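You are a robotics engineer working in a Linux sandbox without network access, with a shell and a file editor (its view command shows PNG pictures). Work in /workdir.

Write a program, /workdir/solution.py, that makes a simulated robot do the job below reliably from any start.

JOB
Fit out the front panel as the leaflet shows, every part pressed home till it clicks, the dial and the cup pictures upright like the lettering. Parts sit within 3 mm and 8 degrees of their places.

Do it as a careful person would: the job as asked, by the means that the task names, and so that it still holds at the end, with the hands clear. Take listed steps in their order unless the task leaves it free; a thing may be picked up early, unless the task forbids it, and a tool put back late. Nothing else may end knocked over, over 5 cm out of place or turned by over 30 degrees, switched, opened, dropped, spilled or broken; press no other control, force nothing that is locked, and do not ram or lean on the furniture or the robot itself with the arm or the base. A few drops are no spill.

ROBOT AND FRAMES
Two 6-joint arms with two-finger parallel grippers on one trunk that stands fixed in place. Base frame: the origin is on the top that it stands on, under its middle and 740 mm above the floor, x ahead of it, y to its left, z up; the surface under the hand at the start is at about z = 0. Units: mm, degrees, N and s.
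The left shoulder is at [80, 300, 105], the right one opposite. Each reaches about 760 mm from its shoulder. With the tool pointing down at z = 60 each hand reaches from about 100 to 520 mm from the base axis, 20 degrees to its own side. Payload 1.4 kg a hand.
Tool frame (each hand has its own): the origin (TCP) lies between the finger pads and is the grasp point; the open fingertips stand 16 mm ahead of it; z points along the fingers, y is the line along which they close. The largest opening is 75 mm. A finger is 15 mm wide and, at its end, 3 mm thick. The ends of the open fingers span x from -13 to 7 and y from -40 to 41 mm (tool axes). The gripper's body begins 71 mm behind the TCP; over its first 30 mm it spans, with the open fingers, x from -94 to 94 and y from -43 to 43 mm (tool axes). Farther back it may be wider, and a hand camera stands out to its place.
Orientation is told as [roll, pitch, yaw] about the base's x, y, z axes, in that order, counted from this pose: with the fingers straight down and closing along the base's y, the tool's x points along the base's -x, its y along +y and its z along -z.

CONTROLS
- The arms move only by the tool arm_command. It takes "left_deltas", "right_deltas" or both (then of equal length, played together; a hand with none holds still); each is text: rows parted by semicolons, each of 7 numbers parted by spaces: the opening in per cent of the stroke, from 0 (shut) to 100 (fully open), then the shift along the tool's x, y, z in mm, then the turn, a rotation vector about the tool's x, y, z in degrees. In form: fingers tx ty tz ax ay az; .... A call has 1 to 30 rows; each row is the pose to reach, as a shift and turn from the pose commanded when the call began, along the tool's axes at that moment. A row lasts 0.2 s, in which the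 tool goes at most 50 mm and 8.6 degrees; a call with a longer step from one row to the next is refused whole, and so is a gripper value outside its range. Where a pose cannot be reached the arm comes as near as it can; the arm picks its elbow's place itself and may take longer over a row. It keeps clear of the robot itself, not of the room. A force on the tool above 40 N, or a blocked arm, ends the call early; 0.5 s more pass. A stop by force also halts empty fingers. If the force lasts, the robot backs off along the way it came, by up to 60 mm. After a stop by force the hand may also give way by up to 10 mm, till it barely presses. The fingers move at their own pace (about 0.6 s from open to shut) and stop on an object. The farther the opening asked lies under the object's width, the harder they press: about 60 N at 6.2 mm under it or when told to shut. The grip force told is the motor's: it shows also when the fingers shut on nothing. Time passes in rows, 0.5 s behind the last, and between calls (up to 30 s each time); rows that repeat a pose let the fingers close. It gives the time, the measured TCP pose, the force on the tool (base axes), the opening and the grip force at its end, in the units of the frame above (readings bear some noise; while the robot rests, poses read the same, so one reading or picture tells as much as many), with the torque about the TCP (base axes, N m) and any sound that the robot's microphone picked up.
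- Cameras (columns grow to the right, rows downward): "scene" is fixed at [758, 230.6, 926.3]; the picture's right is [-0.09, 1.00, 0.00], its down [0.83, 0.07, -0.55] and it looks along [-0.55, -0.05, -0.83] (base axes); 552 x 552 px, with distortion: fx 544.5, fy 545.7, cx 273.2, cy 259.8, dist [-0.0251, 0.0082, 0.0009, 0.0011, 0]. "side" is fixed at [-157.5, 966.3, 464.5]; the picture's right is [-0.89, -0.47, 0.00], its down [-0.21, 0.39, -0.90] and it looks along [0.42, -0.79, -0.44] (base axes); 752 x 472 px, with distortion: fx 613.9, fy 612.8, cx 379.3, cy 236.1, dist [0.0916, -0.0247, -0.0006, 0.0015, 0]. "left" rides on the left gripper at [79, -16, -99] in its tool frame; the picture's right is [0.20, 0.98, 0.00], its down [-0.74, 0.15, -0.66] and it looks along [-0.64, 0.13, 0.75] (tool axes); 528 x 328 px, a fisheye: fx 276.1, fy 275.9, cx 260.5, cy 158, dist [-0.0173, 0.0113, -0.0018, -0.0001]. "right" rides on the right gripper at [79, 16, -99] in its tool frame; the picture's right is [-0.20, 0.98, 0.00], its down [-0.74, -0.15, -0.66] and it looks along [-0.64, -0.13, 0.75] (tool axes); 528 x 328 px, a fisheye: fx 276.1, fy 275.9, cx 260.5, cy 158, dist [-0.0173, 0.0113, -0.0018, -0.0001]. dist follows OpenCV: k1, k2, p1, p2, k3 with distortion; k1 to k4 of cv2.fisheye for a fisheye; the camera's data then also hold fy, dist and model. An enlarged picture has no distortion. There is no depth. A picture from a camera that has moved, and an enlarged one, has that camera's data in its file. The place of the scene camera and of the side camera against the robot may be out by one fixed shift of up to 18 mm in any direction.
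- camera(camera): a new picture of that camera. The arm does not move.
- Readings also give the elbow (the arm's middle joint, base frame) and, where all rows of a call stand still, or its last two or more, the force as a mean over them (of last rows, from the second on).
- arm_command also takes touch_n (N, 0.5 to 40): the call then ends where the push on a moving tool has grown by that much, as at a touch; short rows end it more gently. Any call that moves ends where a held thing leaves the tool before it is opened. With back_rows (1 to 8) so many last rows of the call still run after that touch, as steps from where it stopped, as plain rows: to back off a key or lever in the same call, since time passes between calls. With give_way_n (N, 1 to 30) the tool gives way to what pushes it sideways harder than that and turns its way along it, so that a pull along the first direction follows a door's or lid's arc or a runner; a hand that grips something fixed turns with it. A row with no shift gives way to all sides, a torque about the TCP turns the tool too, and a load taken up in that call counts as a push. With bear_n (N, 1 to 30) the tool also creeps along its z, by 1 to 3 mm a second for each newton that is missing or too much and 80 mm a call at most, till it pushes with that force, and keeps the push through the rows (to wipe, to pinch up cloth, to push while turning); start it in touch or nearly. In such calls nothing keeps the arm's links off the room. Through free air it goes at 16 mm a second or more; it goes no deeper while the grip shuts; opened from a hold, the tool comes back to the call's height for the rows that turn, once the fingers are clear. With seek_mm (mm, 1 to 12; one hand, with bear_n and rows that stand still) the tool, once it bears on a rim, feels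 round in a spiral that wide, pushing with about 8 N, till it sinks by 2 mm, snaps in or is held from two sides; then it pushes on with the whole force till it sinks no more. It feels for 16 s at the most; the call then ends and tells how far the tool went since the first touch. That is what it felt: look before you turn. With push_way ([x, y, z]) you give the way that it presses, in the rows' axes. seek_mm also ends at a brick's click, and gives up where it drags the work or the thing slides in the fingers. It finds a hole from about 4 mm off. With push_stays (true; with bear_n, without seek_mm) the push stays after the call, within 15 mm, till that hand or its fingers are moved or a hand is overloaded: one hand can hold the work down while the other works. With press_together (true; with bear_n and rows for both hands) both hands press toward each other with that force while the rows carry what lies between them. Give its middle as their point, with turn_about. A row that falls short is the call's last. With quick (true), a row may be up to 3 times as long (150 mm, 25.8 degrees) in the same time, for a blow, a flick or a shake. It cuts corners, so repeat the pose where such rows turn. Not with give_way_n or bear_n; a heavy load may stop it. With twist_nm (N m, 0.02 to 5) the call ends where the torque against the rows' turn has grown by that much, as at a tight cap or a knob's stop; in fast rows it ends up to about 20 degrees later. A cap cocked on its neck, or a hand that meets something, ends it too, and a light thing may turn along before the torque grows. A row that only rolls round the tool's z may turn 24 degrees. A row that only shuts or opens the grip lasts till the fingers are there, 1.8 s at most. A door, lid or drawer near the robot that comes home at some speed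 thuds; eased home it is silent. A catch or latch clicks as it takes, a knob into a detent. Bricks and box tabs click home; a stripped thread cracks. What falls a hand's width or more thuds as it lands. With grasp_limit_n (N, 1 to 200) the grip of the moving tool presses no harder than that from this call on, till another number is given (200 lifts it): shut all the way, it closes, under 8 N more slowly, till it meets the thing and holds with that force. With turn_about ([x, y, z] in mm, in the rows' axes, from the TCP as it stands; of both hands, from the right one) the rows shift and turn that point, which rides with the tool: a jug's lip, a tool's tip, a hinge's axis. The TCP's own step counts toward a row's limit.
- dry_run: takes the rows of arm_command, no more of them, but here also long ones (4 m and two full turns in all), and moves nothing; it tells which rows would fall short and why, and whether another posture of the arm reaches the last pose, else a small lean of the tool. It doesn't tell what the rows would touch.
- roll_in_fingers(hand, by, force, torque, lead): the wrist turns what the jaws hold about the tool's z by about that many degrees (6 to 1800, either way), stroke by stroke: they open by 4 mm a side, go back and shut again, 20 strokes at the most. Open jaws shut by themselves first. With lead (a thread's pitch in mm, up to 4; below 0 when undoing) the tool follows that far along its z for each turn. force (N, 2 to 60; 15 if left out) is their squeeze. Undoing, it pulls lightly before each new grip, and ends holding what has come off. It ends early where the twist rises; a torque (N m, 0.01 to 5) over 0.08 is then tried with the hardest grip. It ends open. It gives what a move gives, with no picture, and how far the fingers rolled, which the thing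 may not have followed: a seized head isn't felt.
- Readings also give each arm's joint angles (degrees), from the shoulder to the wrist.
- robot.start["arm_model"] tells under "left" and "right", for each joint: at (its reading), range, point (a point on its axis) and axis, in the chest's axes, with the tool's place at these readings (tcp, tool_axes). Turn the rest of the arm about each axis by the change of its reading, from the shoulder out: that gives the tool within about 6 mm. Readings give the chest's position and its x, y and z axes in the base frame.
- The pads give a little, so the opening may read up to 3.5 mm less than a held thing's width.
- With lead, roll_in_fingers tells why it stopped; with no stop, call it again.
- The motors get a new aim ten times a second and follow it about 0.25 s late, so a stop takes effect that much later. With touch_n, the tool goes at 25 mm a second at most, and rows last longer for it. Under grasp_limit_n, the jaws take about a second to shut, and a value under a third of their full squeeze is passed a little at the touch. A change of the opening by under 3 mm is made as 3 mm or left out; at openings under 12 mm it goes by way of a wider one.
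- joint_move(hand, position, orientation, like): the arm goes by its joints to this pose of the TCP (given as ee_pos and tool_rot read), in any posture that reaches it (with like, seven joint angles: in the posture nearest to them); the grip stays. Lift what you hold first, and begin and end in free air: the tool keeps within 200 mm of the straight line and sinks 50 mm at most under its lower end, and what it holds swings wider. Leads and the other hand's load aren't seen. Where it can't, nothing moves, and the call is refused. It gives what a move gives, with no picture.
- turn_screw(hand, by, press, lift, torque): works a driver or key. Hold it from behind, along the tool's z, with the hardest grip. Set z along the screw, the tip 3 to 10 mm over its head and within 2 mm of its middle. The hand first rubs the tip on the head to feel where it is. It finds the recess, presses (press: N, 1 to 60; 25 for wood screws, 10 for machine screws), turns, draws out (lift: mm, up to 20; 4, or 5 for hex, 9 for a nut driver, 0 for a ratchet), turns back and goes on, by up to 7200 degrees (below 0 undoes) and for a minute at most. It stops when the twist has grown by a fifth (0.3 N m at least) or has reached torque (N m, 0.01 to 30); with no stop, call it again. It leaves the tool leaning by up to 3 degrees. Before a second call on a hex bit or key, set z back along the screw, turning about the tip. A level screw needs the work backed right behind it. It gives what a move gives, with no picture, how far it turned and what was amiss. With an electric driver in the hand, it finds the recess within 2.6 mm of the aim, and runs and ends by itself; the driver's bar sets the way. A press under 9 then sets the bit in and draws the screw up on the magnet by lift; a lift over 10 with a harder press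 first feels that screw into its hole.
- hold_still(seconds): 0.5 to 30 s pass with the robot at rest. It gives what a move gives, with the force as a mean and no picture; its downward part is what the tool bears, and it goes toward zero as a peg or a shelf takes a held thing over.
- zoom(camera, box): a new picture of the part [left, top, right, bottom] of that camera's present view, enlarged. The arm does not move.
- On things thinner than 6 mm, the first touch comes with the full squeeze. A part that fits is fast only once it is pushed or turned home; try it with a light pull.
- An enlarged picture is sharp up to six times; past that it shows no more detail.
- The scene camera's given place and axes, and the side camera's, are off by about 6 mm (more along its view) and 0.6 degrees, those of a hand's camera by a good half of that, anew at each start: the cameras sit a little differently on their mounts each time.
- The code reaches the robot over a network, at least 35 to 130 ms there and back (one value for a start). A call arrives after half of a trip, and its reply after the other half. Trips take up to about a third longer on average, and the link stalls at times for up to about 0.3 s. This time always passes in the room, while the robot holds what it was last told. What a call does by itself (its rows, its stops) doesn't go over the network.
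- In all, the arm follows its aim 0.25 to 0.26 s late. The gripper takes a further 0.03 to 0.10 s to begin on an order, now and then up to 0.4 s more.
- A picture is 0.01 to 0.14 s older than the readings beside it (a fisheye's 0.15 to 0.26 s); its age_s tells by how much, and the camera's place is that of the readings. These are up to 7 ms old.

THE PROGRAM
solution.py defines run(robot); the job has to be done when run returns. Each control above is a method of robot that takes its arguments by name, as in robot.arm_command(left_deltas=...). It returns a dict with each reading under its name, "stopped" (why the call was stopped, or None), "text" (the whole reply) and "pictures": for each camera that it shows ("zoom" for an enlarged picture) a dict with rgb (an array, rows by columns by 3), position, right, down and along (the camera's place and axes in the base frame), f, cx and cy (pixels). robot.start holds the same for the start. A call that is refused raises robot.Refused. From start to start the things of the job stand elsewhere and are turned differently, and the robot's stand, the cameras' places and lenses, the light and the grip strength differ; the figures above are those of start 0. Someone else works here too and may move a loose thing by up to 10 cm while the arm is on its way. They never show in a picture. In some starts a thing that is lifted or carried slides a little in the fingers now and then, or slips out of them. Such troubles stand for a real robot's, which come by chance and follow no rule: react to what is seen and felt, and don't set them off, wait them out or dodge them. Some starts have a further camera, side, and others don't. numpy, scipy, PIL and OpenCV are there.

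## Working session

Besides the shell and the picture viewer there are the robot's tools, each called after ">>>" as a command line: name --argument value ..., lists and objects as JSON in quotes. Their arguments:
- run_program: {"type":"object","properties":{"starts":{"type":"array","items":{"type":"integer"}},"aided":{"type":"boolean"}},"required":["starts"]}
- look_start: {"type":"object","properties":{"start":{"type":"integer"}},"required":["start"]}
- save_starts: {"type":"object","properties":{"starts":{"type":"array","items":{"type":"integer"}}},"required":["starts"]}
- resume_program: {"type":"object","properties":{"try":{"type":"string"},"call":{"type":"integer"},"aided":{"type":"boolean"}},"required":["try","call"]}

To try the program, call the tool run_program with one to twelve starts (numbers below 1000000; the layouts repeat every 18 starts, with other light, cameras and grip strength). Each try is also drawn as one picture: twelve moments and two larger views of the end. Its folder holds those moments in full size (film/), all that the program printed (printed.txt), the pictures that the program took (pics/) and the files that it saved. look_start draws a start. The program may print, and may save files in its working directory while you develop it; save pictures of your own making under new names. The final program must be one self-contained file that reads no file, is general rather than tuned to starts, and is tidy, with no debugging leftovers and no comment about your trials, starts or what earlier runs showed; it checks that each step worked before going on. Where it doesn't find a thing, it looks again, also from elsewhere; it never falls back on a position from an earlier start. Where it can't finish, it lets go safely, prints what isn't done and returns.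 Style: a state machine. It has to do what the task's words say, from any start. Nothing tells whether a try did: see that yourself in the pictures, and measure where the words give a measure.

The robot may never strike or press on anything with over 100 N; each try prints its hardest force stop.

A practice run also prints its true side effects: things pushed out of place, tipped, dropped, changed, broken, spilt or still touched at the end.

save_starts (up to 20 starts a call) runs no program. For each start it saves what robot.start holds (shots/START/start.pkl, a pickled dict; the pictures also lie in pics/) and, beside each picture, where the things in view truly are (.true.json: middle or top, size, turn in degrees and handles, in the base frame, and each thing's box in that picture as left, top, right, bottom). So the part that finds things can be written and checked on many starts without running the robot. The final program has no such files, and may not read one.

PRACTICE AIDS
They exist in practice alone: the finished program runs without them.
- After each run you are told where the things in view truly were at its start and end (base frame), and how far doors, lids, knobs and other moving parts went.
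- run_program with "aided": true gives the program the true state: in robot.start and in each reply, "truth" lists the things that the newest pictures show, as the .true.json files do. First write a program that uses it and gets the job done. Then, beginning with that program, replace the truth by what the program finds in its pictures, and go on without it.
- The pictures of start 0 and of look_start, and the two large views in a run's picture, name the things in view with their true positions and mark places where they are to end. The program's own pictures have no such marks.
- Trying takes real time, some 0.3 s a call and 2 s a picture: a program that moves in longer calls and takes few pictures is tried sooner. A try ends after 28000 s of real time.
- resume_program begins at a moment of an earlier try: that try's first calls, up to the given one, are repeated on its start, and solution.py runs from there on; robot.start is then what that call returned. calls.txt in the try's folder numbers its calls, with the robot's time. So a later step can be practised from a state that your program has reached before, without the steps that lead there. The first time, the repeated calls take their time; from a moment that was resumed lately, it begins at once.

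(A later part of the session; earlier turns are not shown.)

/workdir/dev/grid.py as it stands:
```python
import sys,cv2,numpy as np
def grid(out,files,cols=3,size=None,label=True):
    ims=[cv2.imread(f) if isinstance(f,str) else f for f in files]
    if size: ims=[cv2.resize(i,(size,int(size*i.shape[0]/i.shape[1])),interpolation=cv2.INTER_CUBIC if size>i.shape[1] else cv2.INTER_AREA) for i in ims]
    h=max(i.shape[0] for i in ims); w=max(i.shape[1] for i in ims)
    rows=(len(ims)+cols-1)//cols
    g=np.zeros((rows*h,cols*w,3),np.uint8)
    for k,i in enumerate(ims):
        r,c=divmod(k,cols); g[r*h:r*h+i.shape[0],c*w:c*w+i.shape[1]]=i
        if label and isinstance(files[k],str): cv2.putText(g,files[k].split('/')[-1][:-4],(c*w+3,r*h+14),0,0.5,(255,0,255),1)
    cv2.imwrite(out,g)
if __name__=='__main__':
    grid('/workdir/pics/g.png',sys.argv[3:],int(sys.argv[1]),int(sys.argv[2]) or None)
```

```bash
cd /workdir; cat > src/a_geom.py <<'E'
import math
import numpy as np
import cv2
from scipy import ndimage, optimize

# --------------------------------------------------------------------------- geometry
EX, EY, EZ = np.eye(3)
TOOL_DOWN = np.diag([-1.0, 1.0, -1.0])


def unit(v):
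    return v / max(float(np.linalg.norm(v)), 1e-12)


def rot(vec):
    """Rotation matrix of a rotation vector in degrees."""
    return cv2.Rodrigues(np.radians(np.asarray(vec, float)))[0]


def rotvec(R):
    """Rotation vector in degrees of a rotation matrix."""
    return np.degrees(cv2.Rodrigues(np.ascontiguousarray(R, float))[0].ravel())


def angle(R):
    return math.degrees(math.acos(min(1.0, max(-1.0, (R[0, 0] + R[1, 1] + R[2, 2] - 1) / 2))))


def between(a, b):
    return math.degrees(math.acos(min(1.0, max(-1.0, float(unit(a) @ unit(b))))))


def align(a, b):
    """The shortest rotation that takes direction a to direction b."""
    axis = np.cross(a, b)
    if np.linalg.norm(axis) < 1e-9:
        axis = np.cross(a, EX if abs(unit(a)[0]) < 0.9 else EY)
    return rot(unit(axis) * between(a, b))


def wrap(a):
    return (a + 180.0) % 360.0 - 180.0


def pose(R=np.eye(3), p=(0.0, 0.0, 0.0)):
    T = np.eye(4)
    T[:3, :3] = R
    T[:3, 3] = p
    return T


def shift(x, y, z):
    return pose(p=(x, y, z))


def turn(x, y, z):
    return pose(rot((x, y, z)))


def inv(T):
    return pose(T[:3, :3].T, -T[:3, :3].T @ T[:3, 3])


def apply(T, pts):
    return np.asarray(pts, float) @ T[:3, :3].T + T[:3, 3]


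def raised(T, dz):
    return shift(0, 0, dz) @ T


def blend(A, B, s):
    return pose(A[:3, :3] @ rot(rotvec(A[:3, :3].T @ B[:3, :3]) * s), A[:3, 3] + (B[:3, 3] - A[:3, 3]) * s)


def apart(A, B):
    """Distance in mm and degrees between two poses."""
    return float(np.linalg.norm(A[:3, 3] - B[:3, 3])), angle(A[:3, :3].T @ B[:3, :3])


def from_rpy(rpy):
    return rot((0, 0, rpy[2])) @ rot((0, rpy[1], 0)) @ rot((rpy[0], 0, 0)) @ TOOL_DOWN


def to_rpy(R):
    M = R @ TOOL_DOWN
    return [math.degrees(math.atan2(M[2, 1], M[2, 2])), math.degrees(math.asin(min(1.0, max(-1.0, -M[2, 0])))),
            math.degrees(math.atan2(M[1, 0], M[0, 0]))]


def orthonormal(M):
    U, _, Vt = np.linalg.svd(M)
    return U @ Vt

E
cat > src/b_kin.py <<'E'
# --------------------------------------------------------------------------- kinematics
class Kinematics:
    """One arm: a turning base, three pitch joints, a sideways wrist joint and the roll.

    Its six angles q are the azimuth, the three pitches, the sideways lean and the roll, in degrees;
    they differ from the robot's joint readings only by signs and offsets.
    """
    MOVING = [0, 1, 3, 4, 5, 6]

    def __init__(self, model, chest):
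        pts = np.array(model["point"], float)[self.MOVING] + chest
        axes = np.array(model["axis"], float)[self.MOVING]
        at = np.array(model["at"], float)[self.MOVING]
        tool = pose(orthonormal(np.array(model["tool_axes"], float).T), np.array(model["tcp"]) + chest)
        self.base = np.array([pts[0, 0], pts[0, 1], pts[1, 2]])
        n = unit(axes[1])
        out = np.cross(n, EZ)
        wrist = pts[5] + axes[5] * ((pts[4] - pts[5]) @ axes[5])
        links = [pts[2] - pts[1], pts[3] - pts[2], wrist - pts[3]]
        self.reach_out = float((pts[1] - self.base) @ out)
        self.lengths = [math.hypot(v @ out, v[2]) for v in links]
        pitch = [math.degrees(math.atan2(v @ out, v[2])) % 360 for v in links]
        pitch[0] = wrap(pitch[0])
        self.tip = -apply(inv(tool), wrist)
        frame = rot((0, 0, math.degrees(math.atan2(out[1], out[0])))) @ rot((0, pitch[2], 0))
        lean, roll = self._wrist(frame.T @ tool[:3, :3])
        q = np.array([math.degrees(math.atan2(out[1], out[0])), pitch[0], pitch[1] - pitch[0], pitch[2] - pitch[1], lean, roll])
        self.sign = np.sign([axes[0] @ EZ, axes[1] @ n, axes[2] @ n, axes[3] @ n, axes[4] @ frame[:, 0], axes[5] @ tool[:3, 2]])
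        self.offset = q - self.sign * at
        limits = np.array(model["range"], float)[self.MOVING] * self.sign[:, None] + self.offset[:, None]
        self.low, self.high = limits.min(1), limits.max(1)

    @staticmethod
    def _wrist(M):
        return math.degrees(math.atan2(-M[1, 2], M[2, 2])), math.degrees(math.atan2(-M[0, 1], M[0, 0]))

    def from_reading(self, angles):
        return self.sign * np.array(angles, float)[self.MOVING] + self.offset

    def to_reading(self, q):
        angles = np.zeros(7)
        angles[self.MOVING] = (q - self.offset) * self.sign
        return angles

    def chain(self, q):
        """The tool's pose, with a point on each joint's axis and that axis."""
        ca, sa = math.cos(math.radians(q[0])), math.sin(math.radians(q[0]))
        out, n = np.array([ca, sa, 0.0]), np.array([-sa, ca, 0.0])
        pts, pitch = [self.base, self.base + self.reach_out * out], 0.0
        for k in range(3):
            pitch += math.radians(q[k + 1])
            along = out * math.sin(pitch) + EZ * math.cos(pitch)
            pts.append(pts[-1] + self.lengths[k] * along)
        x = out * math.cos(pitch) - EZ * math.sin(pitch)
        cb, sb = math.cos(math.radians(q[4])), math.sin(math.radians(q[4]))
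        cr, sr = math.cos(math.radians(q[5])), math.sin(math.radians(q[5]))
        y, z = n * cb + along * sb, along * cb - n * sb
        R = np.array([x * cr + y * sr, y * cr - x * sr, z]).T
        return pose(R, pts[-1] + R @ self.tip), np.array(pts + [pts[-1]]), np.array([EZ, n, n, n, x, z])

    def fk(self, q):
        return self.chain(q)[0]

    def jacobian(self, q):
        """Tool shift in mm and turn in degrees (base axes) for one degree of each joint."""
        T, pts, axes = self.chain(q)
        return np.vstack([np.cross(axes, T[:3, 3] - pts).T * math.radians(1), axes.T])

    def ik(self, T, margin=0.0):
        """The elbow-up angles for a tool pose, or None; margin keeps that many degrees off the joints' ends."""
        R = T[:3, :3]
        w = T[:3, 3] - R @ self.tip - self.base
        radius = math.hypot(w[0], w[1])
        if radius < 40:
            return None
        ca, sa = w[0] / radius, w[1] / radius
        z = R[:, 2]
        pitch = math.atan2(z[0] * ca + z[1] * sa, z[2]) % (2 * math.pi)
        sp, cp = math.sin(pitch), math.cos(pitch)
        a, b, c = self.lengths
        u, v = radius - self.reach_out - c * sp, w[2] - c * cp
        bend = (u * u + v * v - a * a - b * b) / (2 * a * b)
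        if abs(bend) >= 1:
            return None
        elbow = math.acos(bend)
        shoulder = math.atan2(u, v) - math.atan2(b * math.sin(elbow), a + b * bend)
        frame = np.array([[ca * cp, sa * cp, -sp], [-sa, ca, 0.0], [ca * sp, sa * sp, cp]])
        q = np.array([math.degrees(x) for x in (math.atan2(sa, ca), shoulder, elbow, pitch - shoulder - elbow)] + list(self._wrist(frame @ R)))
        return q if self.slack(q) >= margin else None

    def slack(self, q):
        return float(min((q - self.low).min(), (self.high - q).min()))

E
cat > dev/build.py <<'E'
import sys,glob
# usage: build.py [main file] ; concatenates src/*.py (+ experiment main)
parts=sys.argv[1:] 
if len(parts)==0: files=sorted(glob.glob('/workdir/src/*.py'))
else:
    upto=parts[0]; files=[f for f in sorted(glob.glob('/workdir/src/*.py')) if f.split('/')[-1][0]<=upto]+parts[1:]
open('/workdir/solution.py','w').write('\n'.join(open(f).read().rstrip('\n')+'\n\n' for f in files).rstrip('\n')+'\n')
E
cat > dev/lib.py <<'E'
import glob as _g, pickle, json, os, sys, time
for _f in sorted(_g.glob('/workdir/src/*.py')):
    exec(compile(open(_f).read(),_f,'exec'))
sys.path.insert(0,'/workdir/dev')
from grid import grid
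np.set_printoptions(precision=2,suppress=True,linewidth=170)
E
cat > /tmp/t.py <<'E'
exec(open('/workdir/dev/lib.py').read())
d=pickle.load(open('/workdir/shots/13/start.pkl','rb'))
for h in ('left','right'):
    K=Kinematics(d['arm_model'][h],np.array([0,0,105.]))
    print(K.base,K.lengths,K.reach_out,K.tip,K.sign,K.offset,K.low,K.high)
    q=K.from_reading(d[h+'_joint angles']); T=K.fk(q); print(q,T[:3,3],to_rpy(T[:3,:3]),d[h+'_ee_pos'],d[h+'_tool_rot'],K.ik(T))
K=Kinematics(d['arm_model']['left'],np.array([0,0,105.]))
q=K.from_reading([18.5, 1.7, 0.0, 102.0, 76.0, 89.4, -40.8]);T=K.fk(q);print(T[:3,3],to_rpy(T[:3,:3]),K.ik(T),q)
E
python3 /tmp/t.py
```

```text
[ 60. 300. 105.] [264.07274585050186, 252.2205582160623, 74.04909044509553] 20.000987852662877 [ 43.98   0.01 166.24] [-1.  1.  1.  1. -1. -1.] [  0.    -0.01 -13.75  13.74  90.     0.01] [-173.    -88.01  -11.75  -74.26  -88.   -117.99] [148.   117.99 161.25 101.74  88.   118.01]
[-0.6  24.79 62.35 93.04  0.7  -0.89] [397.85 293.78 117.18] [-0.6964389928739783, 0.19172029279386957, 0.29670282042730783] [397.8, 293.4, 117.2] [-0.7, 0.2, 0.3] [-0.6  24.79 62.35 93.04  0.7  -0.89]
[  60. -300.  105.] [264.0071373347489, 252.19300108863015, 74.04727007201946] 20.00097107841595 [ 43.99  -0.01 166.29] [1. 1. 1. 1. 1. 1.] [ -0.     0.   -13.78  13.73 -90.     0.  ] [-148.    -88.    -11.78  -74.27  -88.   -118.  ] [173.   118.   161.22 101.73  88.   118.  ]
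[ 0.5  25.3  59.82 95.43 -0.6   0.8 ] [ 397.79 -294.75  125.24] [0.5884560609041434, 0.5602852648353932, -0.30627546320924826] [397.7, -294.5, 124.9] [0.6, 0.7, -0.3] [ 0.5  25.3  59.82 95.43 -0.6   0.8 ]
[303.82 246.92 128.45] [-0.24507836973365452, -0.6332495444072367, -59.3035505875245] [-18.5    1.69  88.25  89.74   0.6   40.81] [-18.5    1.69  88.25  89.74   0.6   40.81]
```

```bash
cd /workdir; cat > dev/x1.py <<'E'
import pickle
def run(robot):
    np.set_printoptions(precision=2,suppress=True,linewidth=170)
    h='left'
    K=Kinematics(robot.start['arm_model'][h],np.array([0,0,105.]))
    def meas(r): return pose(from_rpy(r[h+'_tool_rot']),r[h+'_ee_pos'])
    C=pose(from_rpy([0,0,-60]),[300,200,110])
    r=robot.joint_move(hand=h,position=list(C[:3,3]),orientation=[0,0,-60])
    def show(n,r):
        q=K.ik(meas(r)); print(f"{n:10s} t{r['t']:6.1f} q",q-q0,'cmd-q',K.ik(C)-q,'dp',C[:3,3]-meas(r)[:3,3],'F',r[h+'_contact_force'],r['stopped'] or '')
    q0=K.ik(C)
    show('jm',r)
    for i in range(3): r=robot.hold_still(seconds=0.5); show('hold',r)
    def go(T,n=1,extra=0):
        nonlocal C
        rows=[]
        for s in list(np.linspace(0,1,n+1)[1:])+[1]*extra:
            D=inv(C)@blend(C,T,s); rows.append('100 '+' '.join(f'{v:.3f}' for v in list(D[:3,3])+list(rotvec(D[:3,:3]))))
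        C=T
        return robot.arm_command(left_deltas='; '.join(rows))
    q=q0.copy()
    for j in range(6):
        st=0.3 if j<3 else 0.6
        for s in [1]*5+[-1]*10+[1]*5:
            q[j]+=s*st; r=go(K.fk(q)); show(f'j{j} {s}',r)
        r=robot.hold_still(seconds=2); show('hold',r)
E
python3 dev/build.py b dev/x1.py
```

```text
(no output)
```

>>> run_program --starts '[13]' --aided true

```text
start 13: the program ran to its end; ended at 109 s after 130 calls; force stops 0; side effects: none; picture: runs/005_start13/film.png
truly, at the start (base frame, mm): front panel middle [238.0, 109.0, 27.0], turned -81.0 degrees; white button cap middle [293.0, 401.0, 9.0], turned -13.0 degrees; yellow button cap middle [467.0, 249.0, 12.0], turned -18.0 degrees; green button cap middle [513.0, 103.0, 9.0], turned 70.0 degrees; blue button cap middle [246.0, 383.0, 9.0], turned 112.0 degrees; red button cap middle [358.0, 253.0, 17.0], turned -24.0 degrees; panel gauge middle [441.0, -106.0, 26.0], turned -33.0 degrees; green pilot lens middle [209.0, -158.0, 8.0], turned -91.0 degrees; orange pilot lens middle [165.0, -198.0, 8.0], turned -143.0 degrees; mains rocker middle [496.0, 4.0, 13.0], turned -66.0 degrees; walnut knob middle [368.0, 482.0, 14.0], turned 47.0 degrees; walnut knob middle [357.0, -196.0, 14.0], turned -156.0 degrees; kitting board middle [405.0, 255.0, 4.0], turned -90.0 degrees; brass union nut middle [584.0, -397.0, 12.0], turned -91.0 degrees; brass union nut middle [584.0, -430.0, 12.0], turned -15.0 degrees; brass union nut middle [621.0, -397.0, 12.0], turned 162.0 degrees
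truly, at the end (base frame, mm): front panel middle [238.0, 109.0, 27.0], turned -81.0 degrees; white button cap middle [293.0, 401.0, 9.0], turned -13.0 degrees; yellow button cap middle [467.0, 249.0, 12.0], turned -18.0 degrees; green button cap middle [513.0, 103.0, 9.0], turned 70.0 degrees; blue button cap middle [246.0, 383.0, 9.0], turned 112.0 degrees; red button cap middle [358.0, 253.0, 17.0], turned -24.0 degrees; panel gauge middle [441.0, -106.0, 26.0], turned -33.0 degrees; green pilot lens middle [209.0, -158.0, 8.0], turned -91.0 degrees; orange pilot lens middle [165.0, -198.0, 8.0], turned -143.0 degrees; mains rocker middle [496.0, 4.0, 13.0], turned -66.0 degrees; walnut knob middle [368.0, 482.0, 14.0], turned 47.0 degrees; walnut knob middle [357.0, -196.0, 14.0], turned -156.0 degrees; kitting board middle [405.0, 255.0, 4.0], turned -90.0 degrees; brass union nut middle [584.0, -397.0, 12.0], turned -91.0 degrees; brass union nut middle [584.0, -430.0, 12.0], turned -15.0 degrees; kitting board middle [401.0, -13.0, 15.0], turned -91.0 degrees
69  0.19 -1.1 ] F [-0.6, 0.6, 0.3] 
j5 1       t  95.1 q [-0.01 -0.21 -0.05 -0.24 -0.38  2.29] cmd-q [0.01 0.21 0.05 0.24 0.38 0.71] dp [-1.08 -0.1  -1.1 ] F [0.9, -0.6, 1.4] 
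j5 -1      t  95.9 q [-0.04 -0.18 -0.05 -0.2  -0.44  2.47] cmd-q [ 0.04  0.18  0.05  0.2   0.44 -0.07] dp [-1.49 -0.51 -1.  ] F [-0.5, 0.1, -0.3] 
j5 -1      t  96.6 q [-0.06 -0.15 -0.1  -0.17 -0.44  2.34] cmd-q [ 0.06  0.15  0.1   0.17  0.44 -0.54] dp [-1.89 -0.53 -1.1 ] F [0.0, -0.2, 0.6] 
j5 -1      t  97.4 q [-0.08 -0.17 -0.05 -0.2  -0.44  2.12] cmd-q [ 0.08  0.17  0.05  0.2   0.44 -0.92] dp [-2.   -0.65 -1.  ] F [-0.4, 0.0, -0.6] 
j5 -1      t  98.1 q [-0.04 -0.14 -0.09 -0.19 -0.44  1.56] cmd-q [ 0.04  0.14  0.09  0.19  0.44 -0.96] dp [-2.2  -0.77 -1.  ] F [1.8, -0.7, 0.7] 
j5 -1      t  98.8 q [-0.11 -0.18 -0.04 -0.18 -0.45  0.69] cmd-q [ 0.11  0.18  0.04  0.18  0.45 -0.69] dp [-1.7 -0.5 -1. ] F [-0.5, 0.7, -0.2] 
j5 -1      t  99.6 q [-0.05 -0.21 -0.03 -0.25 -0.4   0.35] cmd-q [ 0.05  0.21  0.03  0.25  0.4  -0.95] dp [-2.1  -0.63 -1.  ] F [1.1, 0.6, -0.5] 
j5 -1      t 100.3 q [-0.15 -0.15 -0.05 -0.2  -0.46 -0.44] cmd-q [ 0.15  0.15  0.05  0.2   0.46 -0.76] dp [-1.79 -0.37 -0.9 ] F [-0.6, 0.7, -0.4] 
j5 -1      t 101.1 q [-0.02 -0.19 -0.03 -0.26 -0.41 -1.02] cmd-q [ 0.02  0.19  0.03  0.26  0.41 -0.78] dp [-2.09 -0.71 -0.9 ] F [0.7, -0.4, 0.5] 
j5 -1      t 101.8 q [-0.2  -0.18 -0.02 -0.19 -0.47 -1.6 ] cmd-q [ 0.2   0.18  0.02  0.19  0.47 -0.8 ] dp [-1.58 -0.25 -0.9 ] F [-0.6, 0.5, 0.8] 
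j5 -1      t 102.5 q [-0.07 -0.21 -0.   -0.26 -0.42 -2.27] cmd-q [ 0.07  0.21  0.    0.26  0.42 -0.73] dp [-1.86 -0.6  -0.9 ] F [1.1, -0.2, 0.9] 
j5 1       t 103.3 q [-0.07 -0.15 -0.1  -0.08 -0.38 -2.27] cmd-q [ 0.07  0.15  0.1   0.08  0.38 -0.13] dp [-1.18 -0.35 -1.1 ] F [-1.4, 0.1, -1.0] 
j5 1       t 104.0 q [-0.06 -0.11 -0.14 -0.08 -0.38 -2.26] cmd-q [0.06 0.11 0.14 0.08 0.38 0.46] dp [-0.99 -0.11 -1.1 ] F [-0.1, 0.0, -0.6] 
j5 1       t 104.8 q [-0.02 -0.08 -0.15 -0.1  -0.38 -1.92] cmd-q [0.02 0.08 0.15 0.1  0.38 0.72] dp [-0.99 -0.07 -1.  ] F [-1.1, 0.0, -0.4] 
j5 1       t 105.5 q [ 0.   -0.08 -0.16 -0.11 -0.38 -1.4 ] cmd-q [-0.    0.08  0.16  0.11  0.38  0.8 ] dp [-1.   -0.13 -1.  ] F [0.4, 0.6, -0.2] 
j5 1       t 106.2 q [ 0.02 -0.05 -0.17 -0.13 -0.38 -0.88] cmd-q [-0.02  0.05  0.17  0.13  0.38  0.88] dp [-1.1 -0.1 -0.9] F [-0.3, 0.0, -0.7] 
hold       t 108.8 q [ 0.03 -0.03 -0.21 -0.11 -0.37 -0.57] cmd-q [-0.03  0.03  0.21  0.11  0.37  0.57] dp [-1.4 -0.2 -1. ] F [-0.3, 0.3, -0.4]
```

```bash
cd /workdir; d=$(ls -d runs/* | tail -1); cat $d/printed.txt | cut -c1-140
```

```text
jm         t   1.1 q [ 0.39  0.63 -1.02  1.75  0.64 -4.21] cmd-q [-0.39 -0.63  1.02 -1.75 -0.64  4.21] dp [ 5.3  0.5 -2.2] F [1.6, -0.8, 2.0
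hold       t   2.1 q [ 0.2   0.63 -0.77  0.78  0.66 -0.59] cmd-q [-0.2  -0.63  0.77 -0.78 -0.66  0.59] dp [ 0.7  1.2 -0.5] F [1.6, -1.4, 1.1
hold       t   3.2 q [ 0.19  0.62 -0.73  0.76  0.66 -0.6 ] cmd-q [-0.19 -0.62  0.73 -0.76 -0.66  0.6 ] dp [ 0.8  1.2 -0.4] F [3.2, -1.1, 1.2
hold       t   4.2 q [ 0.19  0.62 -0.73  0.76  0.66 -0.6 ] cmd-q [-0.19 -0.62  0.73 -0.76 -0.66  0.6 ] dp [ 0.8  1.2 -0.4] F [3.1, -0.8, 1.1
j0 1       t   5.0 q [ 0.26  0.49 -0.59  0.74  0.66 -0.44] cmd-q [ 0.04 -0.49  0.59 -0.74 -0.66  0.44] dp [ 1.62  1.86 -0.4 ] F [1.7, -1.4, 
j0 1       t   5.7 q [ 0.37  0.55 -0.63  0.53  0.54 -0.43] cmd-q [ 0.23 -0.55  0.63 -0.53 -0.54  0.43] dp [ 0.83  2.82 -0.2 ] F [3.7, -2.3, 
j0 1       t   6.5 q [ 0.42  0.58 -0.67  0.54  0.54 -0.48] cmd-q [ 0.48 -0.58  0.67 -0.54 -0.54  0.48] dp [ 1.14  3.98 -0.2 ] F [3.9, -2.9, 
j0 1       t   7.2 q [ 0.83  0.6  -0.64  0.58  0.49 -0.47] cmd-q [ 0.37 -0.6   0.64 -0.58 -0.49  0.47] dp [ 1.14  3.25 -0.1 ] F [0.3, -2.2, 
j0 1       t   7.9 q [ 0.9   0.58 -0.62  0.58  0.49 -0.39] cmd-q [ 0.6  -0.58  0.62 -0.58 -0.49  0.39] dp [ 1.54  4.12 -0.1 ] F [1.4, -3.3, 
j0 -1      t   8.7 q [ 0.89  0.57 -0.64  0.6   0.49 -0.51] cmd-q [ 0.31 -0.57  0.64 -0.6  -0.49  0.51] dp [ 1.14  2.95 -0.2 ] F [1.0, -1.3, 
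j0 -1      t   9.4 q [ 0.9   0.53 -0.61  0.53  0.54 -0.5 ] cmd-q [ 0.   -0.53  0.61 -0.53 -0.54  0.5 ] dp [ 0.54  1.88 -0.2 ] F [3.3, -2.1, 
j0 -1      t  10.2 q [ 0.81  0.52 -0.59  0.53  0.54 -0.48] cmd-q [-0.21 -0.52  0.59 -0.53 -0.54  0.48] dp [ 0.23  0.92 -0.2 ] F [4.1, -1.5, 
j0 -1      t  10.9 q [ 0.54  0.55 -0.56  0.56  0.49 -0.46] cmd-q [-0.24 -0.55  0.56 -0.56 -0.49  0.46] dp [ 0.32  0.56 -0.  ] F [1.2, -0.4, 
j0 -1      t  11.6 q [ 0.53  0.49 -0.52  0.48  0.54 -0.46] cmd-q [-0.53 -0.49  0.52 -0.48 -0.54  0.46] dp [-0.2 -0.5 -0. ] F [4.1, -1.3, 2.3
j0 -1      t  12.4 q [ 0.52  0.53 -0.54  0.46  0.54 -0.38] cmd-q [-0.82 -0.53  0.54 -0.46 -0.54  0.38] dp [-0.93 -1.66  0.1 ] F [3.6, -0.5, 
j0 -1      t  13.1 q [ 0.12  0.48 -0.51  0.48  0.54 -0.38] cmd-q [-0.72 -0.48  0.51 -0.48 -0.54  0.38] dp [-0.56 -1.31 -0.  ] F [4.8, -0.9, 
j0 -1      t  13.8 q [-0.18  0.5  -0.57  0.53  0.54 -0.47] cmd-q [-0.72 -0.5   0.57 -0.53 -0.54  0.47] dp [-0.6  -1.26 -0.2 ] F [3.2, -0.7, 
j0 -1      t  14.6 q [-0.64  0.45 -0.5   0.5   0.54 -0.44] cmd-q [-0.56 -0.45  0.5  -0.5  -0.54  0.44] dp [-0.15 -0.7  -0.1 ] F [4.4, -0.4, 
j0 -1      t  15.3 q [-0.89  0.43 -0.45  0.48  0.54 -0.49] cmd-q [-0.61 -0.43  0.45 -0.48 -0.54  0.49] dp [-0.1  -0.95 -0.  ] F [3.8, -0.6, 
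j0 1       t  16.1 q [-0.9   0.42 -0.44  0.48  0.54 -0.4 ] cmd-q [-0.3  -0.42  0.44 -0.48 -0.54  0.4 ] dp [ 0.45  0.3  -0.  ] F [4.2, -1.5, 
j0 1       t  16.8 q [-0.75  0.44 -0.44  0.46  0.54 -0.35] cmd-q [-0.15 -0.44  0.44 -0.46 -0.54  0.35] dp [0.6  0.94 0.1 ] F [4.0, -2.5, 1.2
j0 1       t  17.6 q [-0.63  0.44 -0.44  0.46  0.54 -0.33] cmd-q [ 0.03 -0.44  0.44 -0.46 -0.54  0.33] dp [0.94 1.69 0.1 ] F [2.9, -2.3, 1.8
j0 1       t  18.3 q [-0.61  0.48 -0.47  0.53  0.49 -0.31] cmd-q [ 0.31 -0.48  0.47 -0.53 -0.49  0.31] dp [1.47 2.64 0.1 ] F [2.0, -1.8, 1.5
j0 1       t  19.1 q [-0.38  0.53 -0.49  0.51  0.49 -0.28] cmd-q [ 0.38 -0.53  0.49 -0.51 -0.49  0.28] dp [1.4 3.  0.2] F [2.7, -4.0, 1.9] 
hold       t  21.7 q [-0.37  0.5  -0.44  0.48  0.49 -0.27] cmd-q [ 0.37 -0.5   0.44 -0.48 -0.49  0.27] dp [1.5 2.9 0.3] F [2.1, -2.7, 1.0] 
j1 1       t  22.4 q [-0.36  0.47 -0.39  0.46  0.49 -0.26] cmd-q [ 0.36 -0.17  0.39 -0.46 -0.49  0.26] dp [ 1.62  2.79 -0.85] F [1.0, -0.5, 
j1 1       t  23.1 q [-0.35  0.49 -0.39  0.44  0.49 -0.25] cmd-q [ 0.35  0.11  0.39 -0.44 -0.49  0.25] dp [ 1.53  2.78 -2.  ] F [1.5, -2.0, 
j1 1       t  23.9 q [-0.37  0.56 -0.42  0.49  0.44 -0.27] cmd-q [ 0.37  0.34  0.42 -0.49 -0.44  0.27] dp [ 1.54  2.68 -3.15] F [0.3, -0.4, 
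j1 1       t  24.6 q [-0.34  0.51 -0.37  0.39  0.49 -0.24] cmd-q [ 0.34  0.69  0.37 -0.39 -0.49  0.24] dp [ 1.45  2.78 -4.31] F [0.0, -0.5, 
j1 1       t  25.4 q [-0.33  0.6  -0.37  0.45  0.52 -0.23] cmd-q [ 0.33  0.9   0.37 -0.45 -0.52  0.23] dp [ 1.64  2.68 -5.26] F [-0.7, -1.0,
j1 -1      t  26.1 q [-0.32  0.57 -0.34  0.45  0.52 -0.22] cmd-q [ 0.32  0.63  0.34 -0.45 -0.52  0.22] dp [ 1.75  2.58 -4.01] F [-2.1, 0.2, 
j1 -1      t  26.8 q [-0.36  0.54 -0.31  0.4   0.44 -0.26] cmd-q [ 0.36  0.36  0.31 -0.4  -0.44  0.26] dp [ 1.64  2.58 -2.75] F [-0.4, -0.6,
j1 -1      t  27.6 q [-0.34  0.55 -0.32  0.4   0.44 -0.34] cmd-q [ 0.34  0.05  0.32 -0.4  -0.44  0.34] dp [ 1.63  2.58 -1.5 ] F [0.6, -1.4, 
j1 -1      t  28.3 q [-0.33  0.53 -0.33  0.42  0.44 -0.33] cmd-q [ 0.33 -0.23  0.33 -0.42 -0.44  0.33] dp [ 1.62  2.49 -0.35] F [0.5, -1.6, 
j1 -1      t  29.1 q [-0.3   0.45 -0.28  0.36  0.49 -0.3 ] cmd-q [ 0.3  -0.45  0.28 -0.36 -0.49  0.3 ] dp [1.6 2.5 0.8] F [2.0, -1.2, 1.1] 
j1 -1      t  29.8 q [-0.27  0.55 -0.37  0.49  0.52 -0.27] cmd-q [ 0.27 -0.85  0.37 -0.49 -0.52  0.27] dp [1.67 2.41 2.05] F [1.3, -2.0, 0.6
j1 -1      t  30.5 q [-0.23  0.25 -0.34  0.41  0.51 -0.23] cmd-q [ 0.23 -0.85  0.34 -0.41 -0.51  0.23] dp [1.34 2.33 2.2 ] F [3.6, -2.5, 0.7
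j1 -1      t  31.3 q [-0.22  0.24 -0.35  0.43  0.51 -0.22] cmd-q [ 0.22 -1.14  0.35 -0.43 -0.51  0.22] dp [1.3  2.25 3.35] F [3.5, -1.6, 0.6
j1 -1      t  32.0 q [-0.28 -0.04 -0.33  0.41  0.45 -0.28] cmd-q [ 0.28 -1.16  0.33 -0.41 -0.45  0.28] dp [1.36 2.37 3.5 ] F [3.2, -1.6, 0.8
j1 -1      t  32.8 q [-0.24 -0.3  -0.33  0.45  0.47 -0.24] cmd-q [ 0.24 -1.2   0.33 -0.45 -0.47  0.24] dp [1.41 2.2  3.65] F [2.5, -1.7, -0.
j1 1       t  33.5 q [-0.23 -0.28 -0.36  0.45  0.47 -0.23] cmd-q [ 0.23 -0.92  0.36 -0.45 -0.47  0.23] dp [1.36 2.17 2.4 ] F [2.9, -0.6, -0.
j1 1       t  34.2 q [-0.23 -0.28 -0.31  0.41  0.47 -0.23] cmd-q [ 0.23 -0.62  0.31 -0.41 -0.47  0.23] dp [1.4  2.15 1.35] F [1.1, -1.5, 0.3
j1 1       t  35.0 q [-0.22 -0.26 -0.33  0.41  0.47 -0.22] cmd-q [ 0.22 -0.34  0.33 -0.41 -0.47  0.22] dp [1.34 2.13 0.1 ] F [2.3, -2.8, 1.9
j1 1       t  35.7 q [-0.22 -0.28 -0.28  0.38  0.47 -0.22] cmd-q [ 0.22 -0.02  0.28 -0.38 -0.47  0.22] dp [ 1.47  2.01 -1.05] F [-0.3, -1.1,
j1 1       t  36.5 q [-0.22 -0.28 -0.26  0.36  0.47 -0.22] cmd-q [ 0.22  0.28  0.26 -0.36 -0.47  0.22] dp [ 1.5  2.  -2.2] F [-0.6, 0.7, 0.5
hold       t  39.0 q [-0.24 -0.23 -0.27  0.41  0.41 -0.24] cmd-q [ 0.24  0.23  0.27 -0.41 -0.41  0.24] dp [ 1.6  1.9 -2.1] F [-0.8, -0.7, 0.
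j2 1       t  39.8 q [-0.21 -0.31 -0.21  0.34  0.47 -0.21] cmd-q [ 0.21  0.31  0.51 -0.34 -0.47  0.21] dp [ 0.4   2.53 -3.22] F [1.3, -1.6, 
j2 1       t  40.5 q [-0.16 -0.22 -0.2   0.38  0.5  -0.16] cmd-q [ 0.16  0.22  0.8  -0.38 -0.5   0.16] dp [-0.7   2.96 -3.93] F [-0.7, -1.7,
j2 1       t  41.2 q [-0.21 -0.26  0.04  0.4   0.48 -0.21] cmd-q [ 0.21  0.26  0.86 -0.4  -0.48  0.21] dp [-0.81  3.2  -4.34] F [0.4, -0.9, 
j2 1       t  42.0 q [-0.23 -0.23  0.36  0.41  0.49 -0.23] cmd-q [ 0.23  0.23  0.84 -0.41 -0.49  0.23] dp [-0.62  3.24 -4.13] F [1.2, -0.1, 
j2 1       t  42.7 q [-0.22 -0.21  0.62  0.44  0.41 -0.22] cmd-q [ 0.22  0.21  0.88 -0.44 -0.41  0.22] dp [-0.84  3.08 -4.22] F [1.4, -1.1, 
j2 -1      t  43.4 q [-0.17 -0.17  0.6   0.47  0.5  -0.27] cmd-q [ 0.17  0.17  0.6  -0.47 -0.5   0.27] dp [ 0.48  2.44 -3.03] F [-0.6, 0.5, 
j2 -1      t  44.2 q [-0.2  -0.18  0.59  0.44  0.41 -0.3 ] cmd-q [ 0.2   0.18  0.31 -0.44 -0.41  0.3 ] dp [ 1.49  1.8  -2.04] F [-0.1, -0.8,
j2 -1      t  44.9 q [-0.2  -0.18  0.59  0.44  0.41 -0.3 ] cmd-q [ 0.2   0.18  0.01 -0.44 -0.41  0.3 ] dp [ 2.7   1.16 -0.93] F [-0.6, 0.6, 
j2 -1      t  45.7 q [-0.14 -0.25  0.65  0.37  0.47 -0.24] cmd-q [ 0.14  0.25 -0.35 -0.37 -0.47  0.24] dp [3.8  0.43 0.18] F [-1.4, 0.1, -0.
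j2 -1      t  46.4 q [-0.14 -0.25  0.62  0.39  0.47 -0.24] cmd-q [ 0.14  0.25 -0.62 -0.39 -0.47  0.24] dp [ 5.  -0.2  1.2] F [-2.7, -0.7, -0
j2 -1      t  47.1 q [-0.14 -0.2   0.57  0.39  0.47 -0.24] cmd-q [ 0.14  0.2  -0.87 -0.39 -0.47  0.24] dp [ 5.99 -0.73  2.33] F [-1.4, 0.2, 
j2 -1      t  47.9 q [-0.18 -0.2   0.48  0.34  0.44 -0.28] cmd-q [ 0.18  0.2  -1.08 -0.34 -0.44  0.28] dp [ 6.68 -0.95  3.16] F [-3.6, 1.6, 
j2 -1      t  48.6 q [-0.13 -0.24  0.04  0.38  0.48 -0.22] cmd-q [ 0.13  0.24 -0.94 -0.38 -0.48  0.22] dp [ 6.16 -0.88  2.5 ] F [-2.5, 1.3, 
j2 -1      t  49.4 q [-0.12 -0.17 -0.05  0.41  0.48 -0.21] cmd-q [ 0.12  0.17 -1.15 -0.41 -0.48  0.21] dp [ 7.04 -1.4   3.55] F [-3.3, 1.5, 
j2 -1      t  50.1 q [-0.13 -0.25 -0.12  0.33  0.5  -0.23] cmd-q [ 0.13  0.25 -1.38 -0.33 -0.5   0.23] dp [ 7.71 -1.61  4.2 ] F [-2.6, 1.8, 
j2 1       t  50.8 q [-0.16 -0.21 -0.23  0.35  0.41 -0.26] cmd-q [ 0.16  0.21 -0.97 -0.35 -0.41  0.26] dp [ 6.14 -0.9   2.75] F [-3.7, 0.1, 
j2 1       t  51.6 q [-0.1  -0.19 -0.25  0.4   0.5  -0.2 ] cmd-q [ 0.1   0.19 -0.65 -0.4  -0.5   0.2 ] dp [ 5.06 -0.38  1.6 ] F [-3.4, 0.6, 
j2 1       t  52.3 q [-0.16 -0.21 -0.23  0.35  0.41 -0.26] cmd-q [ 0.16  0.21 -0.37 -0.35 -0.41  0.26] dp [3.78 0.35 0.46] F [0.2, -0.7, -0.
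j2 1       t  53.1 q [-0.14 -0.22 -0.22  0.34  0.41 -0.24] cmd-q [ 0.14  0.22 -0.08 -0.34 -0.41  0.24] dp [ 2.59  0.87 -0.67] F [-1.0, -0.7,
j2 1       t  53.8 q [-0.16 -0.21 -0.23  0.35  0.41 -0.26] cmd-q [ 0.16  0.21  0.23 -0.35 -0.41  0.26] dp [ 1.4  1.6 -1.8] F [1.1, -0.5, 0.9
hold       t  56.3 q [-0.16 -0.23 -0.19  0.32  0.41 -0.26] cmd-q [ 0.16  0.23  0.19 -0.32 -0.41  0.26] dp [ 1.5  1.6 -1.7] F [1.3, -0.5, 1.0
j3 1       t  57.1 q [-0.14 -0.23 -0.17  0.44  0.45 -0.24] cmd-q [ 0.14  0.23  0.17  0.16 -0.45  0.24] dp [-0.22  2.47 -1.3 ] F [-1.4, -0.5,
j3 1       t  57.8 q [-0.13 -0.2  -0.18  0.51  0.39 -0.23] cmd-q [ 0.13  0.2   0.18  0.69 -0.39  0.23] dp [-2.34  3.34 -0.87] F [-0.7, -0.5,
j3 1       t  58.6 q [-0.13 -0.17 -0.24  0.89  0.4  -0.23] cmd-q [ 0.13  0.17  0.24  0.91 -0.4   0.23] dp [-3.36  3.91 -0.71] F [1.1, -0.2, 
j3 1       t  59.3 q [-0.11 -0.2  -0.21  1.4   0.45 -0.22] cmd-q [ 0.11  0.2   0.21  1.   -0.45  0.22] dp [-3.57  4.08 -0.63] F [1.6, -1.1, 
j3 1       t  60.1 q [-0.09 -0.22 -0.19  2.34  0.44 -0.2 ] cmd-q [ 0.09  0.22  0.19  0.66 -0.44  0.2 ] dp [-2.28  3.24 -0.82] F [-1.7, 0.4, 
j3 -1      t  60.8 q [-0.15 -0.25 -0.16  2.42  0.39 -0.26] cmd-q [ 0.15  0.25  0.16 -0.02 -0.39  0.26] dp [ 0.43  1.98 -1.43] F [0.1, -0.5, 
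j3 -1      t  61.5 q [-0.14 -0.18 -0.21  2.41  0.39 -0.25] cmd-q [ 0.14  0.18  0.21 -0.61 -0.39  0.25] dp [ 2.34  0.91 -1.81] F [-0.3, -0.3,
j3 -1      t  62.3 q [-0.04 -0.19 -0.19  2.09  0.46 -0.14] cmd-q [ 0.04  0.19  0.19 -0.89 -0.46  0.14] dp [ 3.36  0.04 -1.97] F [-1.0, 0.2, 
j3 -1      t  63.3 q [-0.07 -0.21 -0.2   1.4   0.45 -0.27] cmd-q [ 0.07  0.21  0.2  -0.8  -0.45  0.27] dp [ 3.08  0.37 -2.  ] F [-1.3, 0.3, 
j3 -1      t  64.1 q [-0.12 -0.11 -0.26  0.99  0.43 -0.22] cmd-q [ 0.12  0.11  0.26 -0.99 -0.43  0.22] dp [ 3.6  0.3 -1.9] F [-2.0, 1.1, 0.3
j3 -1      t  64.8 q [-0.09 -0.13 -0.29  0.19  0.38 -0.29] cmd-q [ 0.09  0.13  0.29 -0.79 -0.38  0.29] dp [ 2.63  0.53 -1.98] F [0.5, -0.3, 
j3 -1      t  65.5 q [-0.11 -0.15 -0.24 -0.43  0.39 -0.31] cmd-q [ 0.11  0.15  0.24 -0.77 -0.39  0.31] dp [ 2.86  0.55 -1.83] F [-0.7, -0.1,
j3 -1      t  66.3 q [-0.08 -0.19 -0.19 -0.89  0.43 -0.29] cmd-q [ 0.08  0.19  0.19 -0.91 -0.43  0.29] dp [ 3.59  0.17 -1.85] F [-0.5, 0.1, 
j3 -1      t  67.0 q [-0.1  -0.17 -0.22 -1.68  0.46 -0.32] cmd-q [ 0.1   0.17  0.22 -0.72 -0.46  0.32] dp [ 2.83  0.79 -1.75] F [0.8, -1.2, 
j3 -1      t  67.8 q [-0.04 -0.21 -0.16 -2.27  0.47 -0.27] cmd-q [ 0.04  0.21  0.16 -0.73 -0.47  0.27] dp [ 2.97  0.41 -1.72] F [-0.4, -1.7,
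j3 1       t  68.5 q [-0.1  -0.22 -0.13 -2.35  0.39 -0.23] cmd-q [ 0.1   0.22  0.13 -0.05 -0.39  0.23] dp [ 0.53  1.69 -1.35] F [-0.4, -0.1,
j3 1       t  69.3 q [-0.02 -0.25 -0.1  -2.3   0.48 -0.25] cmd-q [ 0.02  0.25  0.1   0.5  -0.48  0.25] dp [-1.41  2.57 -1.05] F [0.7, 0.1, 0
j3 1       t  70.0 q [-0.05 -0.19 -0.15 -2.    0.4  -0.28] cmd-q [ 0.05  0.19  0.15  0.8  -0.4   0.28] dp [-2.74  3.25 -0.83] F [0.9, 0.2, 0
j3 1       t  70.7 q [-0.07 -0.19 -0.15 -1.63  0.41 -0.29] cmd-q [ 0.07  0.19  0.15  1.03 -0.41  0.29] dp [-3.57  3.83 -0.68] F [1.0, -1.2, 
j3 1       t  71.5 q [-0.07 -0.21 -0.13 -0.84  0.38 -0.28] cmd-q [ 0.07  0.21  0.13  0.84 -0.38  0.28] dp [-2.8  3.3 -0.7] F [-1.5, 0.8, 0.0
hold       t  74.0 q [-0.03 -0.17 -0.17 -0.42  0.48 -0.23] cmd-q [ 0.03  0.17  0.17  0.42 -0.48  0.23] dp [-1.4  2.6 -0.9] F [-0.5, 0.0, -0.
j4 1       t  74.8 q [-0.08 -0.14 -0.2  -0.42  0.48 -0.28] cmd-q [0.08 0.14 0.2  0.42 0.12 0.28] dp [-2.21  1.36 -1.14] F [-0.1, -0.6, 1.1] 
j4 1       t  75.5 q [-0.1  -0.15 -0.18 -0.46  0.61 -0.31] cmd-q [0.1  0.15 0.18 0.46 0.59 0.31] dp [-2.83  0.32 -1.25] F [0.5, -0.3, 0.7] 
j4 1       t  76.2 q [-0.05 -0.17 -0.15 -0.43  1.06 -0.25] cmd-q [0.05 0.17 0.15 0.43 0.74 0.25] dp [-2.94 -0.43 -1.25] F [-1.1, 0.6, 1.0] 
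j4 1       t  77.0 q [-0.2  -0.16 -0.12 -0.48  1.42 -0.3 ] cmd-q [0.2  0.16 0.12 0.48 0.98 0.3 ] dp [-3.06 -0.38 -1.14] F [-0.6, 0.7, -0.7] 
j4 1       t  77.7 q [-0.1  -0.2  -0.13 -0.4   2.22 -0.29] cmd-q [0.1  0.2  0.13 0.4  0.78 0.29] dp [-2.67 -0.43 -1.3 ] F [0.7, -0.1, 0.7] 
j4 -1      t  78.5 q [-0.1  -0.2  -0.1  -0.43  2.22 -0.29] cmd-q [0.1  0.2  0.1  0.43 0.18 0.29] dp [-1.86  1.12 -1.04] F [0.2, -1.4, 0.3] 
j4 -1      t  79.2 q [-0.1  -0.16 -0.13 -0.35  2.17 -0.29] cmd-q [ 0.1   0.16  0.13  0.35 -0.37  0.29] dp [-0.94  2.47 -0.85] F [0.3, 0.7, 0
j4 -1      t  79.9 q [-0.12 -0.1  -0.17 -0.4   1.95 -0.32] cmd-q [ 0.12  0.1   0.17  0.4  -0.75  0.32] dp [-0.73  3.72 -0.55] F [-0.8, 0.6, 
j4 -1      t  80.7 q [-0.06 -0.2  -0.12 -0.44  1.42 -0.26] cmd-q [ 0.06  0.2   0.12  0.44 -0.82  0.26] dp [-0.71  3.56 -0.74] F [1.0, -0.2, 
j4 -1      t  81.4 q [-0.06 -0.18 -0.16 -0.43  0.84 -0.27] cmd-q [ 0.06  0.18  0.16  0.43 -0.84  0.27] dp [-0.8  3.7 -0.8] F [0.7, -0.8, 0.2
j4 -1      t  82.2 q [-0.06 -0.13 -0.16 -0.41  0.2  -0.26] cmd-q [ 0.06  0.13  0.16  0.41 -0.8   0.26] dp [-0.79  3.54 -0.55] F [0.4, 0.1, 0
j4 -1      t  82.9 q [-0.03 -0.18 -0.12 -0.41 -0.38 -0.23] cmd-q [ 0.03  0.18  0.12  0.41 -0.82  0.23] dp [-0.68  3.38 -0.57] F [0.6, -0.6, 
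j4 -1      t  83.6 q [-0.07 -0.16 -0.15 -0.41 -0.97 -0.26] cmd-q [ 0.07  0.16  0.15  0.41 -0.83  0.26] dp [-0.67  3.61 -0.58] F [0.2, -0.6, 
j4 -1      t  84.4 q [-0.11 -0.16 -0.11 -0.42 -1.69 -0.29] cmd-q [ 0.11  0.16  0.11  0.42 -0.71  0.29] dp [-0.66  3.44 -0.47] F [-0.7, 0.5, 
j4 -1      t  85.1 q [-0.11 -0.09 -0.22 -0.34 -2.18 -0.28] cmd-q [ 0.11  0.09  0.22  0.34 -0.82  0.28] dp [-0.66  3.77 -0.54] F [-0.4, 0.6, 
j4 1       t  85.8 q [-0.16 -0.09 -0.2  -0.24 -2.38 -0.33] cmd-q [ 0.16  0.09  0.2   0.24 -0.02  0.33] dp [-1.16  1.74 -0.97] F [-1.1, 0.4, 
j4 1       t  86.6 q [-0.11 -0.1  -0.19 -0.28 -2.24 -0.29] cmd-q [0.11 0.1  0.19 0.28 0.44 0.29] dp [-1.97  0.41 -1.18] F [-1.3, 0.1, -0.1] 
j4 1       t  87.4 q [-0.11 -0.15 -0.14 -0.26 -2.01 -0.19] cmd-q [0.11 0.15 0.14 0.26 0.81 0.19] dp [-2.28 -0.72 -1.37] F [-0.5, -0.2, 1.0] 
j4 1       t  88.2 q [-0.18 -0.18 -0.12 -0.29 -1.52 -0.27] cmd-q [0.18 0.18 0.12 0.29 0.92 0.27] dp [-2.29 -0.66 -1.45] F [0.7, -0.7, 0.8] 
j4 1       t  88.9 q [-0.03 -0.15 -0.12 -0.29 -0.71 -0.23] cmd-q [0.03 0.15 0.12 0.29 0.71 0.23] dp [-2.3 -0.8 -1.2] F [-0.7, -0.2, 0.3] 
hold       t  91.5 q [-0.05 -0.2  -0.07 -0.33 -0.57 -0.25] cmd-q [0.05 0.2  0.07 0.33 0.57 0.25] dp [-2.  -0.4 -1.1] F [0.3, -0.3, 0.7] 
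j5 1       t  92.2 q [-0.02 -0.15 -0.1  -0.15 -0.46 -0.22] cmd-q [0.02 0.15 0.1  0.15 0.46 0.82] dp [-1.   -0.27 -1.1 ] F [-2.2, 0.5, -2.3] 
j5 1       t  92.9 q [-0.03 -0.2  -0.07 -0.23 -0.4   0.17] cmd-q [0.03 0.2  0.07 0.23 0.4  1.03] dp [-0.9   0.05 -1.1 ] F [-0.1, -1.2, 0.4] 
j5 1       t  93.7 q [-0.01 -0.21 -0.05 -0.23 -0.39  1.09] cmd-q [0.01 0.21 0.05 0.23 0.39 0.71] dp [-1.09 -0.13 -1.1 ] F [0.7, -1.0, -0.2] 
j5 1       t  94.4 q [-0.11 -0.16 -0.09 -0.17 -0.44  1.39] cmd-q [0.11 0.16 0.09 0.17 0.44 1.01] dp [-0.69  0.19 -1.1 ] F [-0.6, 0.6, 0.3] 
j5 1       t  95.1 q [-0.01 -0.21 -0.05 -0.24 -0.38  2.29] cmd-q [0.01 0.21 0.05 0.24 0.38 0.71] dp [-1.08 -0.1  -1.1 ] F [0.9, -0.6, 1.4] 
j5 -1      t  95.9 q [-0.04 -0.18 -0.05 -0.2  -0.44  2.47] cmd-q [ 0.04  0.18  0.05  0.2   0.44 -0.07] dp [-1.49 -0.51 -1.  ] F [-0.5, 0.1, 
j5 -1      t  96.6 q [-0.06 -0.15 -0.1  -0.17 -0.44  2.34] cmd-q [ 0.06  0.15  0.1   0.17  0.44 -0.54] dp [-1.89 -0.53 -1.1 ] F [0.0, -0.2, 
j5 -1      t  97.4 q [-0.08 -0.17 -0.05 -0.2  -0.44  2.12] cmd-q [ 0.08  0.17  0.05  0.2   0.44 -0.92] dp [-2.   -0.65 -1.  ] F [-0.4, 0.0, 
j5 -1      t  98.1 q [-0.04 -0.14 -0.09 -0.19 -0.44  1.56] cmd-q [ 0.04  0.14  0.09  0.19  0.44 -0.96] dp [-2.2  -0.77 -1.  ] F [1.8, -0.7, 
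j5 -1      t  98.8 q [-0.11 -0.18 -0.04 -0.18 -0.45  0.69] cmd-q [ 0.11  0.18  0.04  0.18  0.45 -0.69] dp [-1.7 -0.5 -1. ] F [-0.5, 0.7, -0.
j5 -1      t  99.6 q [-0.05 -0.21 -0.03 -0.25 -0.4   0.35] cmd-q [ 0.05  0.21  0.03  0.25  0.4  -0.95] dp [-2.1  -0.63 -1.  ] F [1.1, 0.6, -
j5 -1      t 100.3 q [-0.15 -0.15 -0.05 -0.2  -0.46 -0.44] cmd-q [ 0.15  0.15  0.05  0.2   0.46 -0.76] dp [-1.79 -0.37 -0.9 ] F [-0.6, 0.7, 
j5 -1      t 101.1 q [-0.02 -0.19 -0.03 -0.26 -0.41 -1.02] cmd-q [ 0.02  0.19  0.03  0.26  0.41 -0.78] dp [-2.09 -0.71 -0.9 ] F [0.7, -0.4, 
j5 -1      t 101.8 q [-0.2  -0.18 -0.02 -0.19 -0.47 -1.6 ] cmd-q [ 0.2   0.18  0.02  0.19  0.47 -0.8 ] dp [-1.58 -0.25 -0.9 ] F [-0.6, 0.5, 
j5 -1      t 102.5 q [-0.07 -0.21 -0.   -0.26 -0.42 -2.27] cmd-q [ 0.07  0.21  0.    0.26  0.42 -0.73] dp [-1.86 -0.6  -0.9 ] F [1.1, -0.2, 
j5 1       t 103.3 q [-0.07 -0.15 -0.1  -0.08 -0.38 -2.27] cmd-q [ 0.07  0.15  0.1   0.08  0.38 -0.13] dp [-1.18 -0.35 -1.1 ] F [-1.4, 0.1, 
j5 1       t 104.0 q [-0.06 -0.11 -0.14 -0.08 -0.38 -2.26] cmd-q [0.06 0.11 0.14 0.08 0.38 0.46] dp [-0.99 -0.11 -1.1 ] F [-0.1, 0.0, -0.6] 
j5 1       t 104.8 q [-0.02 -0.08 -0.15 -0.1  -0.38 -1.92] cmd-q [0.02 0.08 0.15 0.1  0.38 0.72] dp [-0.99 -0.07 -1.  ] F [-1.1, 0.0, -0.4] 
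j5 1       t 105.5 q [ 0.   -0.08 -0.16 -0.11 -0.38 -1.4 ] cmd-q [-0.    0.08  0.16  0.11  0.38  0.8 ] dp [-1.   -0.13 -1.  ] F [0.4, 0.6, -
j5 1       t 106.2 q [ 0.02 -0.05 -0.17 -0.13 -0.38 -0.88] cmd-q [-0.02  0.05  0.17  0.13  0.38  0.88] dp [-1.1 -0.1 -0.9] F [-0.3, 0.0, -0.
hold       t 108.8 q [ 0.03 -0.03 -0.21 -0.11 -0.37 -0.57] cmd-q [-0.03  0.03  0.21  0.11  0.37  0.57] dp [-1.4 -0.2 -1. ] F [-0.3, 0.3, -0.
```

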